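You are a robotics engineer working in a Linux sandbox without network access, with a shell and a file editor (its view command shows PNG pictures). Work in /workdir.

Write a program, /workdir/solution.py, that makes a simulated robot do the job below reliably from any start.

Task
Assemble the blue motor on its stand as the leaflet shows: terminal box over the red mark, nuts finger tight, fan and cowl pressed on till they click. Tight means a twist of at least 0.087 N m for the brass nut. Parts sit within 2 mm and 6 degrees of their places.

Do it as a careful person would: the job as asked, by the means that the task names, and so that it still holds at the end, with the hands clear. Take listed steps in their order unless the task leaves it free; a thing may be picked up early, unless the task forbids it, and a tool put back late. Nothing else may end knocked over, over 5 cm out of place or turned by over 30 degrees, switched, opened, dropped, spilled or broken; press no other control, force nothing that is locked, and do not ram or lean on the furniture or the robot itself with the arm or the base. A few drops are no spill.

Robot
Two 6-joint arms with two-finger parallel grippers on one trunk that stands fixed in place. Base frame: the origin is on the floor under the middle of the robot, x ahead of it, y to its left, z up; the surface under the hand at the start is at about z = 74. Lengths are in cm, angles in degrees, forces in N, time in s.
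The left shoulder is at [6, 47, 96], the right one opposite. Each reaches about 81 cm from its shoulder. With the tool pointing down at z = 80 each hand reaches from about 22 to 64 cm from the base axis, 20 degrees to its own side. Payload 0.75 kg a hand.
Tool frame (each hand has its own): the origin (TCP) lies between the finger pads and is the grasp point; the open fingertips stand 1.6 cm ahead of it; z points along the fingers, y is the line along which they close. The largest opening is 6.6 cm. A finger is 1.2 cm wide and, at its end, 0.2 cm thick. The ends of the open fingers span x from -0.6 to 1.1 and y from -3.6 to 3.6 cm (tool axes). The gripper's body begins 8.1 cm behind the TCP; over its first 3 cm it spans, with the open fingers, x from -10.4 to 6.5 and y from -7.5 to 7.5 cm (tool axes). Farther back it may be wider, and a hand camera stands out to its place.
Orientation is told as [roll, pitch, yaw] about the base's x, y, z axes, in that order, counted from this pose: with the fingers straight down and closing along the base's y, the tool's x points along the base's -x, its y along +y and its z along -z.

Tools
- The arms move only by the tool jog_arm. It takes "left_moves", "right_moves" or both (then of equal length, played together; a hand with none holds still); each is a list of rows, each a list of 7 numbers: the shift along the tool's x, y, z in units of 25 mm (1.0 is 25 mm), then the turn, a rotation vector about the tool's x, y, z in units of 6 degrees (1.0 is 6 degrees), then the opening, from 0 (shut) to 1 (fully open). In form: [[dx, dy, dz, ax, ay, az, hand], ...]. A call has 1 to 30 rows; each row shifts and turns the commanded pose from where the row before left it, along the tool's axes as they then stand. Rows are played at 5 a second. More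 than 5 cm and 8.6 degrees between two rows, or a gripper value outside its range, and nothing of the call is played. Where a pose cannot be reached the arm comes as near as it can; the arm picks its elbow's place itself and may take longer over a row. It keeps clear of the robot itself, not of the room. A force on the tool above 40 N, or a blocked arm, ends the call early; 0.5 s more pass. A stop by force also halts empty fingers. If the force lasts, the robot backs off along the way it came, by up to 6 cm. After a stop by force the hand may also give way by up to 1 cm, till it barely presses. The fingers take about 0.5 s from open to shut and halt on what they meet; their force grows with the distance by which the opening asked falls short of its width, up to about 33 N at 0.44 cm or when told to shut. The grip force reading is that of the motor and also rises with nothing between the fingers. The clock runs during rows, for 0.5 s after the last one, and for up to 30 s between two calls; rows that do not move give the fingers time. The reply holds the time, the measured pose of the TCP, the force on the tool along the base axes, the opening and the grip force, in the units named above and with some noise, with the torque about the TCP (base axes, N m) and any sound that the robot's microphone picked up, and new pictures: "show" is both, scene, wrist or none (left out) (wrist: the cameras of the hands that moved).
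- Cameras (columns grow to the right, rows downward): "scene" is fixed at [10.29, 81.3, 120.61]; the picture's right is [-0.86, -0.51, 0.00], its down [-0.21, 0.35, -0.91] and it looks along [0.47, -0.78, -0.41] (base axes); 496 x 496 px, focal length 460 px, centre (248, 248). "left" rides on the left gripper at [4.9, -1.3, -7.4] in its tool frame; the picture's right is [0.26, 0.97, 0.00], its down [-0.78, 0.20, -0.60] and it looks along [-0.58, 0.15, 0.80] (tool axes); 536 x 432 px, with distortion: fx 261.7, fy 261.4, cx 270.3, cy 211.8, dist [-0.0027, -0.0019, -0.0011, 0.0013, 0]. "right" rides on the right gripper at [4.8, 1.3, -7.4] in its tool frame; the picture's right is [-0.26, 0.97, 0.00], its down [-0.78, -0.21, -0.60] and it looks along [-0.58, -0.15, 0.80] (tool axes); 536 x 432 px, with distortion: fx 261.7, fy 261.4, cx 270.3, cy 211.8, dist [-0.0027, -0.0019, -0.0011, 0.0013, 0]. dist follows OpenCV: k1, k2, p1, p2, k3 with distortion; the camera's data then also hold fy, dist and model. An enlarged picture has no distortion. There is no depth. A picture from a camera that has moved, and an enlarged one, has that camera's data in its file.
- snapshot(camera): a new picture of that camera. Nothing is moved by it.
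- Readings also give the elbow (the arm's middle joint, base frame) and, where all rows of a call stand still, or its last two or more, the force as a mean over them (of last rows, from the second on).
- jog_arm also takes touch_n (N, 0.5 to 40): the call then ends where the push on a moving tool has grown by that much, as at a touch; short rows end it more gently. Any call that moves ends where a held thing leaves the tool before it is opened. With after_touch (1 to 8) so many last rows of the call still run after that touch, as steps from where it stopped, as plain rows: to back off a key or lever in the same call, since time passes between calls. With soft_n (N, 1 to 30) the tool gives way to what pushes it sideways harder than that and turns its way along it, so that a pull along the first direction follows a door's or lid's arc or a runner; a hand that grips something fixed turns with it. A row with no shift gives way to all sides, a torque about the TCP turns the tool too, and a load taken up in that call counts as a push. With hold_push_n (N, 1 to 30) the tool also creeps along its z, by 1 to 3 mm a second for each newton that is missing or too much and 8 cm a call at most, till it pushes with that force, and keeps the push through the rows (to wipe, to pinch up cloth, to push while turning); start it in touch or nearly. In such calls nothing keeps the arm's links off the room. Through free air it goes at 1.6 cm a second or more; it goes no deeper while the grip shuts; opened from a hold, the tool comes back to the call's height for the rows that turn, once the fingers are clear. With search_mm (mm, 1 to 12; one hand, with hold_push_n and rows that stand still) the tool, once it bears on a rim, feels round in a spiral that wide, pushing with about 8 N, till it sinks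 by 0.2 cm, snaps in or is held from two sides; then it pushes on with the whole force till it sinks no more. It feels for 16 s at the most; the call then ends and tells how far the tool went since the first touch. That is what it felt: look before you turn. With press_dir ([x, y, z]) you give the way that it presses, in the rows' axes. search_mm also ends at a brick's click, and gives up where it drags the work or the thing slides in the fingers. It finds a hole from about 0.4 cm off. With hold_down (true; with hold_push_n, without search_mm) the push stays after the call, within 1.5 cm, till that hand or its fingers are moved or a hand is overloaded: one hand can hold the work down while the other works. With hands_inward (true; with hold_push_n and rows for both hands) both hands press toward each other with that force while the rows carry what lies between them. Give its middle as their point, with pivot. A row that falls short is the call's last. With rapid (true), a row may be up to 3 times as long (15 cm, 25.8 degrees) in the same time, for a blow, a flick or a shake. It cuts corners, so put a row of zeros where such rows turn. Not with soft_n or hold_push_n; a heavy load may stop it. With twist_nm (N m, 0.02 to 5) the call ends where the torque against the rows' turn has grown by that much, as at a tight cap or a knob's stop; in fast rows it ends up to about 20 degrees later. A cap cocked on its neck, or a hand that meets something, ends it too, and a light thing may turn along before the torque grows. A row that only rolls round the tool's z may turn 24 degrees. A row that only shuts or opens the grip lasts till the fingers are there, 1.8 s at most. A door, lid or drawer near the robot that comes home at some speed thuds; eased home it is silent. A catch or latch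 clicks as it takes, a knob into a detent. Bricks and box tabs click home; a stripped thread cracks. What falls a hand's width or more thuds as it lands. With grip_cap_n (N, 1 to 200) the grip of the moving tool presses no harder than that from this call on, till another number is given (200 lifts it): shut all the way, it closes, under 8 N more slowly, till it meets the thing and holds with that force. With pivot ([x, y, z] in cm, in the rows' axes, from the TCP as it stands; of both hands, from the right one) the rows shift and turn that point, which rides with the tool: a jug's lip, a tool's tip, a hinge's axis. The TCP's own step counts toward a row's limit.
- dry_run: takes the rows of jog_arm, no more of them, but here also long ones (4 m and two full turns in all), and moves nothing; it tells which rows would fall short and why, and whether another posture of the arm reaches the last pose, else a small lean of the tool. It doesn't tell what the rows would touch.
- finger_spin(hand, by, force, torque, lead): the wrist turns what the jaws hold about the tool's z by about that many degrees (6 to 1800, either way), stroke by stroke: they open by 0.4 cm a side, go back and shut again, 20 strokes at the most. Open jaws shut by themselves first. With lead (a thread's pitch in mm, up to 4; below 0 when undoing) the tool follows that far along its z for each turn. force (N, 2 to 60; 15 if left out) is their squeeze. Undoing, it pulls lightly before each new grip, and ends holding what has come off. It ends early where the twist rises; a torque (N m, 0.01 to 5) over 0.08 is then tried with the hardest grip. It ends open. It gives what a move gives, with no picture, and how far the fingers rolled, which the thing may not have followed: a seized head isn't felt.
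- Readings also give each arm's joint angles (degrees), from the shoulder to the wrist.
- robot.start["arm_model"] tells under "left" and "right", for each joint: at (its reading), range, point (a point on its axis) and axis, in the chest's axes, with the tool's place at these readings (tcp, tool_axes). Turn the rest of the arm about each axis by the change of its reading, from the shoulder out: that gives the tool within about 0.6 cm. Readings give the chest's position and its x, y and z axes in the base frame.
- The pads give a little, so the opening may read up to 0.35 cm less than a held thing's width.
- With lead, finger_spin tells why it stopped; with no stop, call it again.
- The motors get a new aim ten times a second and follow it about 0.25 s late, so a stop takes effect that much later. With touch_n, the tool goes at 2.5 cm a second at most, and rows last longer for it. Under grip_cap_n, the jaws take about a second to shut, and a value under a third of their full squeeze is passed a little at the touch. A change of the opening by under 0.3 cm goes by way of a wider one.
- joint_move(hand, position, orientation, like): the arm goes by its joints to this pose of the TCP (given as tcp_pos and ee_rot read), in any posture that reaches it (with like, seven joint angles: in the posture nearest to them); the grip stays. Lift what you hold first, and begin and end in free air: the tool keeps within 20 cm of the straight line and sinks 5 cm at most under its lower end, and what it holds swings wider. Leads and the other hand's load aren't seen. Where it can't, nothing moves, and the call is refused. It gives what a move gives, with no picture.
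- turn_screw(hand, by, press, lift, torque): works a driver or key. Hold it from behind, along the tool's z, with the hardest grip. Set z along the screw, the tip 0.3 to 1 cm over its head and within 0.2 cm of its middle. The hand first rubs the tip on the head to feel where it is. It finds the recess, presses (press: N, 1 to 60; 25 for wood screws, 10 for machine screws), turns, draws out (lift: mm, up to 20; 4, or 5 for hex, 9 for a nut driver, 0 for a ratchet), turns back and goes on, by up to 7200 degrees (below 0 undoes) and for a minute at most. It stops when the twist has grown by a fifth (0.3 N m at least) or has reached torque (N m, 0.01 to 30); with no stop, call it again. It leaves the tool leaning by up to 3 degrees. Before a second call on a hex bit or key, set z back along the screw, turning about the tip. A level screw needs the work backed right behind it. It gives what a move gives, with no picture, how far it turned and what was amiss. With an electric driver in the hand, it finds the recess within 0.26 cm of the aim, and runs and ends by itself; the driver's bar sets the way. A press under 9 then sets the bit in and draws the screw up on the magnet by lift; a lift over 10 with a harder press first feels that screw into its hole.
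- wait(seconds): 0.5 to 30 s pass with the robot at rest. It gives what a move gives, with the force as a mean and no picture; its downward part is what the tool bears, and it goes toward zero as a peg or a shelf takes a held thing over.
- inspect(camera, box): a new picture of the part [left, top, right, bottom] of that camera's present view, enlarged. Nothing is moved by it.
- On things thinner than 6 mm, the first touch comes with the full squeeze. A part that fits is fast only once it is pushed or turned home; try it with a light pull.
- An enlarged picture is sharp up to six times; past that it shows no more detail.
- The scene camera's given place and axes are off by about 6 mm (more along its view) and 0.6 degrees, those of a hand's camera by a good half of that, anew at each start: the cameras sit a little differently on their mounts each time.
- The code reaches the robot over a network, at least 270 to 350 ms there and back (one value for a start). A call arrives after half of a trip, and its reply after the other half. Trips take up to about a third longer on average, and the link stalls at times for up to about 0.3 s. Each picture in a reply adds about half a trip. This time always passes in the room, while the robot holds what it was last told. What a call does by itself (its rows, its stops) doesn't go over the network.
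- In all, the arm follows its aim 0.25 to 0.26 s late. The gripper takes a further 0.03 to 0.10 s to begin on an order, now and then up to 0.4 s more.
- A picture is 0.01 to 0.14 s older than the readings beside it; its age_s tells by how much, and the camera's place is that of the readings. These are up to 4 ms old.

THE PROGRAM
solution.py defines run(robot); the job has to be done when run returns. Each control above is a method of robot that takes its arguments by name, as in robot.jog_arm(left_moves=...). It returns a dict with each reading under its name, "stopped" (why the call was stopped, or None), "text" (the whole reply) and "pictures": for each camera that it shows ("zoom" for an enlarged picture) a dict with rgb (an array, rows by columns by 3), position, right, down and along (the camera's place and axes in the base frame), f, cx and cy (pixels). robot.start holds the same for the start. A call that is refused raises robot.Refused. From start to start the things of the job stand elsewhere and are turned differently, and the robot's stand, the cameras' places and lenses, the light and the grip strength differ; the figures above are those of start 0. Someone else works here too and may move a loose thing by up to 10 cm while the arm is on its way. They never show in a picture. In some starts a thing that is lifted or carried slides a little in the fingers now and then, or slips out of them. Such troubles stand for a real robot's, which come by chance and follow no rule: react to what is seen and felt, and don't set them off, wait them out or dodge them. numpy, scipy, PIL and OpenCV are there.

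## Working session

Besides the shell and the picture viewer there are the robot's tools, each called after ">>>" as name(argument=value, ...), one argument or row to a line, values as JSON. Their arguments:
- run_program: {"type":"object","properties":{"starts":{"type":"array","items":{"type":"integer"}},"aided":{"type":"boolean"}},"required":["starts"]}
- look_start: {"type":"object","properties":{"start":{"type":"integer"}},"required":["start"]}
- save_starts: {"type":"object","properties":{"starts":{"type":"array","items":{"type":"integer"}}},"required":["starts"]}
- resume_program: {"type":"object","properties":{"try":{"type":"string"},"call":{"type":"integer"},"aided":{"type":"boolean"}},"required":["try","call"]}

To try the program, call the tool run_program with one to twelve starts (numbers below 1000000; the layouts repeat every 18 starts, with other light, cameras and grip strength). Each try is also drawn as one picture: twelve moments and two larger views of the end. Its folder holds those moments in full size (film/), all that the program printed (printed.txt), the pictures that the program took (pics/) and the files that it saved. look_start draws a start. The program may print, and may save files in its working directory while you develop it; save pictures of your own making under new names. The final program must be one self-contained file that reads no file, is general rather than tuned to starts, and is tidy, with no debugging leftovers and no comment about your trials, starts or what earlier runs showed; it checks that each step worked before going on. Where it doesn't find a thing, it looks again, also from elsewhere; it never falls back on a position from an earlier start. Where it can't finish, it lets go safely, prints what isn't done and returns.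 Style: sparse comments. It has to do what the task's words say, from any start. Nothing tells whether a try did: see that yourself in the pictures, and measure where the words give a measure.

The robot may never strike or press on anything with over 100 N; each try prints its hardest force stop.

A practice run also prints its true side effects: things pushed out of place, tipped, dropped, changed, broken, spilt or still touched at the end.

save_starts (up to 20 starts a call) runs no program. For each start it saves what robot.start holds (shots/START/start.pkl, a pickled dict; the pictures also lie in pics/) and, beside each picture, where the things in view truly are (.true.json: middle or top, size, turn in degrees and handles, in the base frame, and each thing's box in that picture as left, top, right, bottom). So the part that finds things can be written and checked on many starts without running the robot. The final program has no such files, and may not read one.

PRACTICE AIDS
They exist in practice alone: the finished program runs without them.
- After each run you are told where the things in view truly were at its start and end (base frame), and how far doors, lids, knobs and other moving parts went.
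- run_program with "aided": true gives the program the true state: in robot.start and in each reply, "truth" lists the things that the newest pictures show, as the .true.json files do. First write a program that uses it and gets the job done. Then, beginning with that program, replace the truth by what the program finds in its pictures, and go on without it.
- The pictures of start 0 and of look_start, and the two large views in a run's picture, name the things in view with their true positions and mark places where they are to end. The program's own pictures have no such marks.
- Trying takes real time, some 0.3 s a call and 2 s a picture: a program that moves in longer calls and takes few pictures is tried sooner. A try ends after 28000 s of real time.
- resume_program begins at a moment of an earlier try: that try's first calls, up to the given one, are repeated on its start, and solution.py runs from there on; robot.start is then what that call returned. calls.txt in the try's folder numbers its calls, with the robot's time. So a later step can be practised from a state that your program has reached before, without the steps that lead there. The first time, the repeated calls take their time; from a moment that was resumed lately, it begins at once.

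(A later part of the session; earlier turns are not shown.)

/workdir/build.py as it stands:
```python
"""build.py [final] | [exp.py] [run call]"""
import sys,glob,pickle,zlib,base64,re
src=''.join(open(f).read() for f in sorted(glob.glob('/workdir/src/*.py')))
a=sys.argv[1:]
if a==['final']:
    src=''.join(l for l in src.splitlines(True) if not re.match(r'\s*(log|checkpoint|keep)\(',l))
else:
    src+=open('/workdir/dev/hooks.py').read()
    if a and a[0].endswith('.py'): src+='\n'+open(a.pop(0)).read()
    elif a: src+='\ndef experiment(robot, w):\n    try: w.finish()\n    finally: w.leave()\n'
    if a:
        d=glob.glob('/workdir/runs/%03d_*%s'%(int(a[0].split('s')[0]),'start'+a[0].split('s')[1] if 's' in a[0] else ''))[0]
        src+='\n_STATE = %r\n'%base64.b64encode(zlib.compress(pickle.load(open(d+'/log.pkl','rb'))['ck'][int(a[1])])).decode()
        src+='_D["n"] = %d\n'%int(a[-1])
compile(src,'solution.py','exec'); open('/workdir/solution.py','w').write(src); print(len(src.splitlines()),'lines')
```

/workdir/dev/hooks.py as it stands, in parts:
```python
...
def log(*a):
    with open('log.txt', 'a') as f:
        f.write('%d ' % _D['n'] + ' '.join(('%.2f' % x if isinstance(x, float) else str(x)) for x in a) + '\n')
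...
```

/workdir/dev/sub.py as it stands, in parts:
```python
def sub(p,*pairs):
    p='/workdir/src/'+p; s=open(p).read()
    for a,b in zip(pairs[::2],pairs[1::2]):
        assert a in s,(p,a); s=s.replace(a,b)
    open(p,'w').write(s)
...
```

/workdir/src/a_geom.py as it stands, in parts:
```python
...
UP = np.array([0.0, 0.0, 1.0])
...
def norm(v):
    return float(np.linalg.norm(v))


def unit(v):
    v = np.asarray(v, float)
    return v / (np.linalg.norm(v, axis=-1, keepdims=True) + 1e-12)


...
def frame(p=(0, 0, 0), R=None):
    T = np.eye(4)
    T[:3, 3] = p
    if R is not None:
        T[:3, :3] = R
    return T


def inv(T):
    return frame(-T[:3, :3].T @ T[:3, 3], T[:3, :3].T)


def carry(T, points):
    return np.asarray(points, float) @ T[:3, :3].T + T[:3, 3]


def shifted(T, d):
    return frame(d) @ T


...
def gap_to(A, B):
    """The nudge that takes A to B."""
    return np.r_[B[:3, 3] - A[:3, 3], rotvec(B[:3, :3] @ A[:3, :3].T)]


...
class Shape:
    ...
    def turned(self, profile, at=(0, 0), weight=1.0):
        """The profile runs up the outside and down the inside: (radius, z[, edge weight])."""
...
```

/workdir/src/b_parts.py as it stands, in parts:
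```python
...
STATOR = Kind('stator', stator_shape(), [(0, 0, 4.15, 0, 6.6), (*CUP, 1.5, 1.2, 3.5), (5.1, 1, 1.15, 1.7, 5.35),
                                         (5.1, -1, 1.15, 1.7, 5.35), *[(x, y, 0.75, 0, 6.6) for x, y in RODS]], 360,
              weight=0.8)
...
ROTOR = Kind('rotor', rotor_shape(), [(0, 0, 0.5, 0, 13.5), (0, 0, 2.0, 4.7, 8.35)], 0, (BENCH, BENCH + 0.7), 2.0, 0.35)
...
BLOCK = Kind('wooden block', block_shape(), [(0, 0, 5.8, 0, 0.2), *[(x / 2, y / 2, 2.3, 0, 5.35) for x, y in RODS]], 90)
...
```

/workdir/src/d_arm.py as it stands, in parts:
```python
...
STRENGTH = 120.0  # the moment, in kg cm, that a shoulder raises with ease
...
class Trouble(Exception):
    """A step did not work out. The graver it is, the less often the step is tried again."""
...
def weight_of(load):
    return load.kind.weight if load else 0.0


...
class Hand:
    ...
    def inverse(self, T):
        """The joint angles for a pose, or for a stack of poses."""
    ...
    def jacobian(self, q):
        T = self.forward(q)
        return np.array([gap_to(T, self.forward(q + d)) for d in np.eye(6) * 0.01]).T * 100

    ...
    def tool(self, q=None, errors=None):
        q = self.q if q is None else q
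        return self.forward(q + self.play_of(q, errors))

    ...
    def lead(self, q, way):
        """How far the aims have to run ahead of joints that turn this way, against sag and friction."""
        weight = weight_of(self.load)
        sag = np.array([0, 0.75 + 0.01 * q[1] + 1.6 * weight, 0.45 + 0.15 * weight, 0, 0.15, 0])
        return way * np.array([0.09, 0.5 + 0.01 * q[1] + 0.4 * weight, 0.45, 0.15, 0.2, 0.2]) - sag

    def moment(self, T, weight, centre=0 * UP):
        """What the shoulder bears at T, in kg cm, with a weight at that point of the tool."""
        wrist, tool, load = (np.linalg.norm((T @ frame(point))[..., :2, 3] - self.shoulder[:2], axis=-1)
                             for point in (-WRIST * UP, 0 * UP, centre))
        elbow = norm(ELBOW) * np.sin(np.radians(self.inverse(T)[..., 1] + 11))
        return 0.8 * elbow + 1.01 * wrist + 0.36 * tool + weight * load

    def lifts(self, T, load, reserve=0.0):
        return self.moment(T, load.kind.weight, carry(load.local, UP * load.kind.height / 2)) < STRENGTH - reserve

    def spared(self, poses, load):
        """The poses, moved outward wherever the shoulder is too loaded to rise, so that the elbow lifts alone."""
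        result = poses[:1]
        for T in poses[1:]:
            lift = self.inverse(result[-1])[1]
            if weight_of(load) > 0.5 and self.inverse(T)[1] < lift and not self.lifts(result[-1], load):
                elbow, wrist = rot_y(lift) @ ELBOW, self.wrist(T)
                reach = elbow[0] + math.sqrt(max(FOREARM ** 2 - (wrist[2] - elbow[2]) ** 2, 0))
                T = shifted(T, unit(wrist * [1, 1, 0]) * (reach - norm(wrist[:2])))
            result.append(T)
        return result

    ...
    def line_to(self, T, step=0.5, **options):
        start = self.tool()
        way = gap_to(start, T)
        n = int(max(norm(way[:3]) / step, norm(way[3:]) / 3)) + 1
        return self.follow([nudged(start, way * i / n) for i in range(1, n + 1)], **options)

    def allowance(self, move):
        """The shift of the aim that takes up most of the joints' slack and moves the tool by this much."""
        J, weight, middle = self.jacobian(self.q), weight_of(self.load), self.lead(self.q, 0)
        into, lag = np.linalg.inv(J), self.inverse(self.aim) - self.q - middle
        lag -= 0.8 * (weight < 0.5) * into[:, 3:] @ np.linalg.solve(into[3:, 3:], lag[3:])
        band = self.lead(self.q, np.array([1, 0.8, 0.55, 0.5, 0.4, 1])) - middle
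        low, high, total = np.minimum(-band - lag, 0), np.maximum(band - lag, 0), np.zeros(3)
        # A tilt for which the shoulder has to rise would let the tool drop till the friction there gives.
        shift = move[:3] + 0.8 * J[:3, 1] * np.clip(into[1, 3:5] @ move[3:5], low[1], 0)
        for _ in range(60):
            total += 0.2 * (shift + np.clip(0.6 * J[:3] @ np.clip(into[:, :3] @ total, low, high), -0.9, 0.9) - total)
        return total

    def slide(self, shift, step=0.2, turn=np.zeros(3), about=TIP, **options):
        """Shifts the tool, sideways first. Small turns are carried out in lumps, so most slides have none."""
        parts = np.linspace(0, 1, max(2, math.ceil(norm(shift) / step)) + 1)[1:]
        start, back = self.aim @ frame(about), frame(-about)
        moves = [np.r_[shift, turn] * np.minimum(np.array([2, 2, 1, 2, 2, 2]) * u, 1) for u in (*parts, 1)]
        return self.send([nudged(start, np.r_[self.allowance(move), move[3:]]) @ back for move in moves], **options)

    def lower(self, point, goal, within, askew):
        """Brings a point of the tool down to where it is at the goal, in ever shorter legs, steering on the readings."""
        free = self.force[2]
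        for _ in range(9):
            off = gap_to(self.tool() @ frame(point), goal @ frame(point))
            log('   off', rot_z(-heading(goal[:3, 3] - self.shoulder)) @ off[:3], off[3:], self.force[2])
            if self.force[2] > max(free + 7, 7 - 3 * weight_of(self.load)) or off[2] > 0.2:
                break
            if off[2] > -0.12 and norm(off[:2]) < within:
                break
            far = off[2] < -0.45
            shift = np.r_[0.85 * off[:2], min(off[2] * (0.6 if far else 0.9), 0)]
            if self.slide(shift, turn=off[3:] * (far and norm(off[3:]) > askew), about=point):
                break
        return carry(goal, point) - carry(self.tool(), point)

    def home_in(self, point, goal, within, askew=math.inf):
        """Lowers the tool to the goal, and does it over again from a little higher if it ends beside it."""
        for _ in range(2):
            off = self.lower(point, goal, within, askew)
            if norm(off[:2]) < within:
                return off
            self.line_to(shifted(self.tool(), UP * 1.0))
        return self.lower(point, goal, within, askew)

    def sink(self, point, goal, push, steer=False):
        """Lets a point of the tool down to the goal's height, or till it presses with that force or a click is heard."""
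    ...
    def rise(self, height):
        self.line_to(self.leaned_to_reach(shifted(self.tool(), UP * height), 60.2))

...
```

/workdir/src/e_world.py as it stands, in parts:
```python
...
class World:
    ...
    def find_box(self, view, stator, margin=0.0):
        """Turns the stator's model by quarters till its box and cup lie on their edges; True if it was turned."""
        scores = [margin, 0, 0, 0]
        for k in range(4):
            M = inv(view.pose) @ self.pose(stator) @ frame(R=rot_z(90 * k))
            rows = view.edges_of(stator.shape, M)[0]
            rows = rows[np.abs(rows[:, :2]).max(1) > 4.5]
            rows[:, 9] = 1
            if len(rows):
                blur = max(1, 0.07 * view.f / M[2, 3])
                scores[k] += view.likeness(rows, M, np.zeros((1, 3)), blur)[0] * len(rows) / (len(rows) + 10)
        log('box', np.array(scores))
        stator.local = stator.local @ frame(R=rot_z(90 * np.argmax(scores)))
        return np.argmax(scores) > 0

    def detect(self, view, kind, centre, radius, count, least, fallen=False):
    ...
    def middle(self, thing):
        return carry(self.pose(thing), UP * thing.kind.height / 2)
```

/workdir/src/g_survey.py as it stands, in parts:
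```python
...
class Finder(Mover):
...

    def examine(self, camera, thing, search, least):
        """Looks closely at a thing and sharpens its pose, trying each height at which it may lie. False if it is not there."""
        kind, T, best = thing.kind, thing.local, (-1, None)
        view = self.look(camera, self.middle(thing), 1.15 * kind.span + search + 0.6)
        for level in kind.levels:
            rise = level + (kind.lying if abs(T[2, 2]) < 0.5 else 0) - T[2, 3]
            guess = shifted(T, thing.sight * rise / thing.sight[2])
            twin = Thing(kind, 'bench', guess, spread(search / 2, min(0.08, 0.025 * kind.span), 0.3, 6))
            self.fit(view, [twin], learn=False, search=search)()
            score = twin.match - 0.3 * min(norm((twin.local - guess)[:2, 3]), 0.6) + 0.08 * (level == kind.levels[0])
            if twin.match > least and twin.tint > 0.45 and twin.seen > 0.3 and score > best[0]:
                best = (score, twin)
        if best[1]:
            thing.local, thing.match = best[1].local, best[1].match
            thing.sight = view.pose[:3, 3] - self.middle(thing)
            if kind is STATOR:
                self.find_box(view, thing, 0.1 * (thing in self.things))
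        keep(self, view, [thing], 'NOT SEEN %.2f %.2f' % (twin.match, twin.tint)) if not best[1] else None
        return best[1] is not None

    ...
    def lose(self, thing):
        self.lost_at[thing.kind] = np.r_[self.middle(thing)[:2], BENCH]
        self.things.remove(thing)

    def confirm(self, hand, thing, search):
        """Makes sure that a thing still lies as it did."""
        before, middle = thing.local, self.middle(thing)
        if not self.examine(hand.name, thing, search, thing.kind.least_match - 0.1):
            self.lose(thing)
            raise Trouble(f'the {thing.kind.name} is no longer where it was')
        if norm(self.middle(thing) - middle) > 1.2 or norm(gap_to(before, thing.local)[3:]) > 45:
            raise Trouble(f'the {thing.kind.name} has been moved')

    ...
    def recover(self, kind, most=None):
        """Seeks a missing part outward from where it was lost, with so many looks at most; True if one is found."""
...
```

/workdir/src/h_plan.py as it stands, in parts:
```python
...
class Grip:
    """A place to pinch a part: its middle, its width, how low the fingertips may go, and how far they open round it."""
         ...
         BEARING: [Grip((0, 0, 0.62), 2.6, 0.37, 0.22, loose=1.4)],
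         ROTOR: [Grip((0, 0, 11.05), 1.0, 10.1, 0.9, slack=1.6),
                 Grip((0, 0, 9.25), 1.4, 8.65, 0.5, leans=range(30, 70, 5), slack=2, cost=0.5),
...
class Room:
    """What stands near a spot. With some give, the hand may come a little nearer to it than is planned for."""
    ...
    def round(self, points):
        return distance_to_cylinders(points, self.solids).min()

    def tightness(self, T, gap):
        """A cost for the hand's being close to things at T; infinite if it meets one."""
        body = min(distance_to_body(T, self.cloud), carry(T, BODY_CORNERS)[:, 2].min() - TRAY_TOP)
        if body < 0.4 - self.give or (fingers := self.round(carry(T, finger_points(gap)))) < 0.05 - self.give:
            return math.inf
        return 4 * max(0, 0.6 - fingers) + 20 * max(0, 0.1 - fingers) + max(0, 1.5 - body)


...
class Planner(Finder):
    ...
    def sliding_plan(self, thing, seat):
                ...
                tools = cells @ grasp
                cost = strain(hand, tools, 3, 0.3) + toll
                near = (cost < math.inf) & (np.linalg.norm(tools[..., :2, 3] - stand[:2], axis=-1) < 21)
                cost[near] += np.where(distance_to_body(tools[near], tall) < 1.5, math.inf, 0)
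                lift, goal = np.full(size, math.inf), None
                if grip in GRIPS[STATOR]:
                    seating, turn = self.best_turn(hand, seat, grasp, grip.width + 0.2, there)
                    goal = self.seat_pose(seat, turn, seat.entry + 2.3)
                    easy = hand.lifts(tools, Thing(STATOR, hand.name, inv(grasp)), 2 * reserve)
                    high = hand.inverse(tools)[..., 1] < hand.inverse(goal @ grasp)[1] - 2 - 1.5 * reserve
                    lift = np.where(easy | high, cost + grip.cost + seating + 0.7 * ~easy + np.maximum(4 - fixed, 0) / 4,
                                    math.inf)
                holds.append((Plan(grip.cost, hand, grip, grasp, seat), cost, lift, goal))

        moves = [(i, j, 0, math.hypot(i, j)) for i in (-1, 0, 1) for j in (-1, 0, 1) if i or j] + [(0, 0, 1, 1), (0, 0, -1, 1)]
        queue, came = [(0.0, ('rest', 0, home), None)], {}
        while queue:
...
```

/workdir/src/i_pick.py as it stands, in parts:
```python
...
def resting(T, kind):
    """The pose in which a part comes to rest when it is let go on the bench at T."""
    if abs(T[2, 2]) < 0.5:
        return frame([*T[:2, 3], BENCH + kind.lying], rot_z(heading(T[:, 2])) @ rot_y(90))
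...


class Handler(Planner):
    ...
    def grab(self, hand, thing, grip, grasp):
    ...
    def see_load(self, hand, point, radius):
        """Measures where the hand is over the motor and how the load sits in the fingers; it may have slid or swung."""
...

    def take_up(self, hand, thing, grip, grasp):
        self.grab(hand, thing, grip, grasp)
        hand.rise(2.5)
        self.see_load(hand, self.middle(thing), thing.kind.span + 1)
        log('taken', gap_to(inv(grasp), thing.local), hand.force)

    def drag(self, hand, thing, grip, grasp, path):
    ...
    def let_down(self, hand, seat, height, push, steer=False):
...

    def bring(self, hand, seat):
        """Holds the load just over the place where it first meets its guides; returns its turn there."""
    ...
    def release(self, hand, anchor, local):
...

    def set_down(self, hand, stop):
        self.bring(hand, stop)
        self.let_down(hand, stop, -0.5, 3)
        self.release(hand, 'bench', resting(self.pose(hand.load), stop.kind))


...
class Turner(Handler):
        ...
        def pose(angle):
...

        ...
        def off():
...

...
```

```bash
cd /workdir; cat > /tmp/e.py <<'E'
exec(open('/workdir/dev/sub.py').read())
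sub('d_arm.py',
"""        sag = np.array([0, 0.75 + 0.01 * q[1] + 1.6 * weight, 0.45 + 0.15 * weight, 0, 0.15, 0])
        return way * np.array([0.09, 0.5 + 0.01 * q[1] + 0.4 * weight, 0.45, 0.15, 0.2, 0.2]) - sag
""","""        sag = np.array([0, 0.75 + 0.01 * q[1] + 1.6 * weight, 0.45 + weight ** 2, 0, 0.15 + 0.3 * weight ** 2, 0])
        return way * np.array([0.09, 0.5 + 0.01 * q[1] + 0.4 * weight, 0.45 + 0.3 * weight ** 2, 0.15, 0.2, 0.2]) - sag
""",
"""    def spared(self, poses, load):""","""    def stalled(self, T, load):
        return weight_of(load) > 0.5 and not self.lifts(T, load)

    def spared(self, poses, load):""",
"""            if weight_of(load) > 0.5 and self.inverse(T)[1] < lift and not self.lifts(result[-1], load):""",
"""            if self.inverse(T)[1] < lift and self.stalled(result[-1], load):""",
"""        for _ in range(60):
            total += 0.2 * (shift + np.clip(0.6 * J[:3] @ np.clip(into[:, :3] @ total, low, high), -0.9, 0.9) - total)
        return total
""","""        stalled = self.stalled(self.tool(), self.load)
        low[1] *= not stalled
        for _ in range(60):
            asked = into[:, :3] @ total
            slack = np.clip(0.6 * J[:3] @ np.clip(asked, low, high), -0.9, 0.9)
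            total += 0.2 * (shift + slack + stalled * J[:3, 1] * np.clip(asked[1], -2, 0) - total)
        return total
""",
"""            far = off[2] < -0.45
""","""            far, hinge = off[2] < -0.45, self.jacobian(self.q)[3:, 1]
            if self.stalled(self.tool(), self.load):
                off[3:] -= hinge * min(off[3:] @ hinge, 0.5)  # a tilt that needs the shoulder to rise is put up with
""",
"""            self.line_to(shifted(self.tool(), UP * 1.0))
""","""            if self.stalled(self.tool(), self.load):
                self.slide(UP * (off[2] + 0.6))
            else:
                self.line_to(shifted(self.tool(), UP * 1.0))
""")
sub('h_plan.py',
"Grip((0, 0, 11.05), 1.0, 10.1, 0.9, slack=1.6)","Grip((0, 0, 11.2), 1.0, 10.3, 0.9, slack=1.6)",
"""                    easy = hand.lifts(""","""                    seating += max(hand.moment(goal @ grasp, STATOR.weight) - STRENGTH - 15, 0) / 2
                    easy = hand.lifts(""")
sub('g_survey.py',
"""    def examine(self, camera, thing, search, least):""",'''    def levels(self, thing):
        """The heights at which a thing may rest. The rotor stands higher just when it is in its block."""
        for block in self.things:
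            if thing.kind is ROTOR and block.kind is BLOCK:
                return [ROTOR.levels[norm((self.middle(block) - self.middle(thing))[:2]) < 3]]
        return thing.kind.levels

    def examine(self, camera, thing, search, least):''',
"        for level in kind.levels:","        for level in self.levels(thing):",
"""            if kind is STATOR:
                self.find_box(view, thing, 0.1 * (thing in self.things))""","""            if kind is STATOR and search > 0.5:
                self.find_box(view, thing, 0.2 * (thing in self.things))""",
"""            self.lose(thing)
            raise Trouble(f'the {thing.kind.name} is no longer""","""            self.lose(thing)
            self.recover(thing.kind)
            raise Trouble(f'the {thing.kind.name} is no longer""")
sub('e_world.py','''on their edges; True if it was turned."""''','''on their edges."""''',"""        return np.argmax(scores) > 0
""","")
sub('i_pick.py',
"""    def take_up(self, hand, thing, grip, grasp):
        self.grab(hand, thing, grip, grasp)
        hand.rise(2.5)
        self.see_load(hand, self.middle(thing), thing.kind.span + 1)
        log('taken', gap_to(inv(grasp), thing.local), hand.force)
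""",'''    def draw_in(self, hand):
        """Draws a lying load along the bench toward the shoulder while it is too far out to be lifted."""
        thing, T = hand.load, hand.tool()
        room, step = Room(self, T[:3, 3], thing), frame(unit((hand.shoulder - T[:3, 3]) * [1, 1, 0]))
        while not hand.lifts(T, thing) and room.tightness(step @ T, hand.gap) < math.inf:
            if room.round(carry(step @ T @ thing.local, thing.kind.cloud) + UP) < 0.8:
                break
            T = step @ T
        log('draw in', (T - hand.tool())[:3, 3])
        hand.line_to(T)

    def take_up(self, hand, thing, grip, grasp):
        self.grab(hand, thing, grip, grasp)
        if self.pose(thing)[2, 2] < 0.5 and not hand.lifts(hand.tool(), thing):
            self.draw_in(hand)
        hand.rise(2.5)
        self.see_load(hand, self.middle(thing), thing.kind.span + 1)
        log('taken', gap_to(inv(grasp), thing.local), hand.force)
        if thing.kind is STATOR and norm(gap_to(hand.taken, thing.local)[3:]) > 4.5:
            thing.local = hand.taken
            self.land(hand)
            raise Trouble('the stator has swung in the fingers')
''',
"""    def set_down(self, hand, stop):
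        self.bring(hand, stop)
        self.let_down(hand, stop, -0.5, 3)
        self.release(hand, 'bench', resting(self.pose(hand.load), stop.kind))
""",'''    def land(self, hand):
        """Lets the load straight down onto the bench."""
        thing = hand.load
        hand.sink(thing.local[:3, 3], resting(self.pose(thing), thing.kind)[:3, 3] - UP * 0.5, 3)
        self.release(hand, 'bench', resting(self.pose(thing), thing.kind))

    def set_down(self, hand, stop):
        self.bring(hand, stop)
        self.land(hand)
''')
E
python /tmp/e.py; cat dev/t21.py | head -40; (python dev/t21.py 0 1 8 9 > /tmp/o1.txt 2>&1 &  python dev/t21.py 14 3 10 16 > /tmp/o2.txt 2>&1; wait); cat /tmp/o1.txt /tmp/o2.txt | cut -c1-400 | grep -i "stator\|rotor\|==\|Error"
```

```text
"""offline plan of the whole job"""
exec(open('/workdir/dev/t17.py').read().split("if __name__")[0])
for s in map(int,sys.argv[1:]) if sys.argv[1:] else range(18):
    w=world(s); out=[]; t0=time.time()
    w.things.append(Thing(NUT,'bench',next(t for t in w.things if t.kind is NUT).local.copy())); extra=w.things[-1]; extra.local[2,3]-=30
    for seat in STEPS:
        t=next((t for t in w.things if t.kind is seat.kind and t.anchor=='bench'),None)
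        if t is None: out.append('-'); continue
        o=seat.kind.name[:3]+':'
        if t is extra: t.local[2,3]+=30
        try:
          for leg in range(6):
            u=t
            if t.kind is STATOR:
                legs,way=w.sliding_plan(t,seat); p,P=legs[0]
                if way: u,p=way[0],w.aside(way[0],[T for _,Q in legs for T in Q]); o+=u.kind.name[:3]
            else: p=w.plan(t,seat)
            o+='%s%d'%(p.hand.name[0].upper(),angle_between(p.grasp[:3,2],-UP)+.5)
            if u.kind is STATOR and len(legs)>1: u.local=P[-1]
            elif p.seat is seat: break
            else: u.local=w.seat_pose(p.seat)
            o+='(%d,%d)'%tuple(u.local[:2,3])
          t.anchor,t.local='stand',frame(seat.point)
          if t.kind is NUT: h,l,m,st=w.longest_stroke(t,w.seat_pose(seat,0,.55)[:3,3]); o+='~%s%d/%d'%(h.name[0].upper(),l,st)
        except Trouble as e: o+='XXXX'
        t.anchor,t.local='stand',frame(seat.point); out.append(o)
    print(s,*out,'%.0fs'%(time.time()-t0),flush=True)
```

```bash
cd /workdir; cat /tmp/o1.txt /tmp/o2.txt | sed 's/spa:.*rot:/rot:/; s/ bea.* \([0-9]*s\)$/ \1/' | cut -c1-200; cat src/b_parts.py | sed -n 126,140p
```

```text
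0 rot:L80(46,2)L55 sta:R42(45,-6)R3(43,1)L31 21s
1 rot:L55 sta:R25 12s
8 rot:L30 sta:endR20(26,15)R5(28,1)L20 18s
9 rot:R30 sta:R20 10s
14 rot:L25 sta:R3(51,-27)R20 14s
3 rot:L25 sta:R25 8s
10 rot:R40 sta:R20 10s
16 rot:L8 sta:endL8(31,17)R2(33,3)L20 12s
    """A sort of part. Its bulk is a list of upright cylinders: x, y, radius, z from, z to.

    It may stand at any of its levels, the usual one first, or lie with its axis `lying` above one.
    """

    def __init__(self, name, shape, bulk, period=0, levels=(BENCH,), lying=None, weight=0.0, least_match=0.57):
        self.name, self.shape, self.period, self.levels, self.lying = name, shape, period, levels, lying
        self.bulk, self.weight, self.least_match = np.array(bulk, float), weight, least_match
        self.radius = float(max(np.hypot(x, y) + r for x, y, r, _, _ in bulk))
        self.height = float(self.bulk[:, 4].max())
        self.span = math.hypot(self.radius, self.height / 2)
        self.relay = 2.5 if self.span > 2 and name != 'rotor' else 12
        self.cloud = np.concatenate([ring(r, z, int(5 + 4 * r)) + [x, y, 0] for x, y, r, z0, z1 in bulk
                                     for z in np.linspace(z0, z1, int(2 + (z1 - z0) / 2))])
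```

```bash
cd /workdir; python build.py && python -c "import ast;ast.parse(open('solution.py').read())"
```

```text
2277 lines
```

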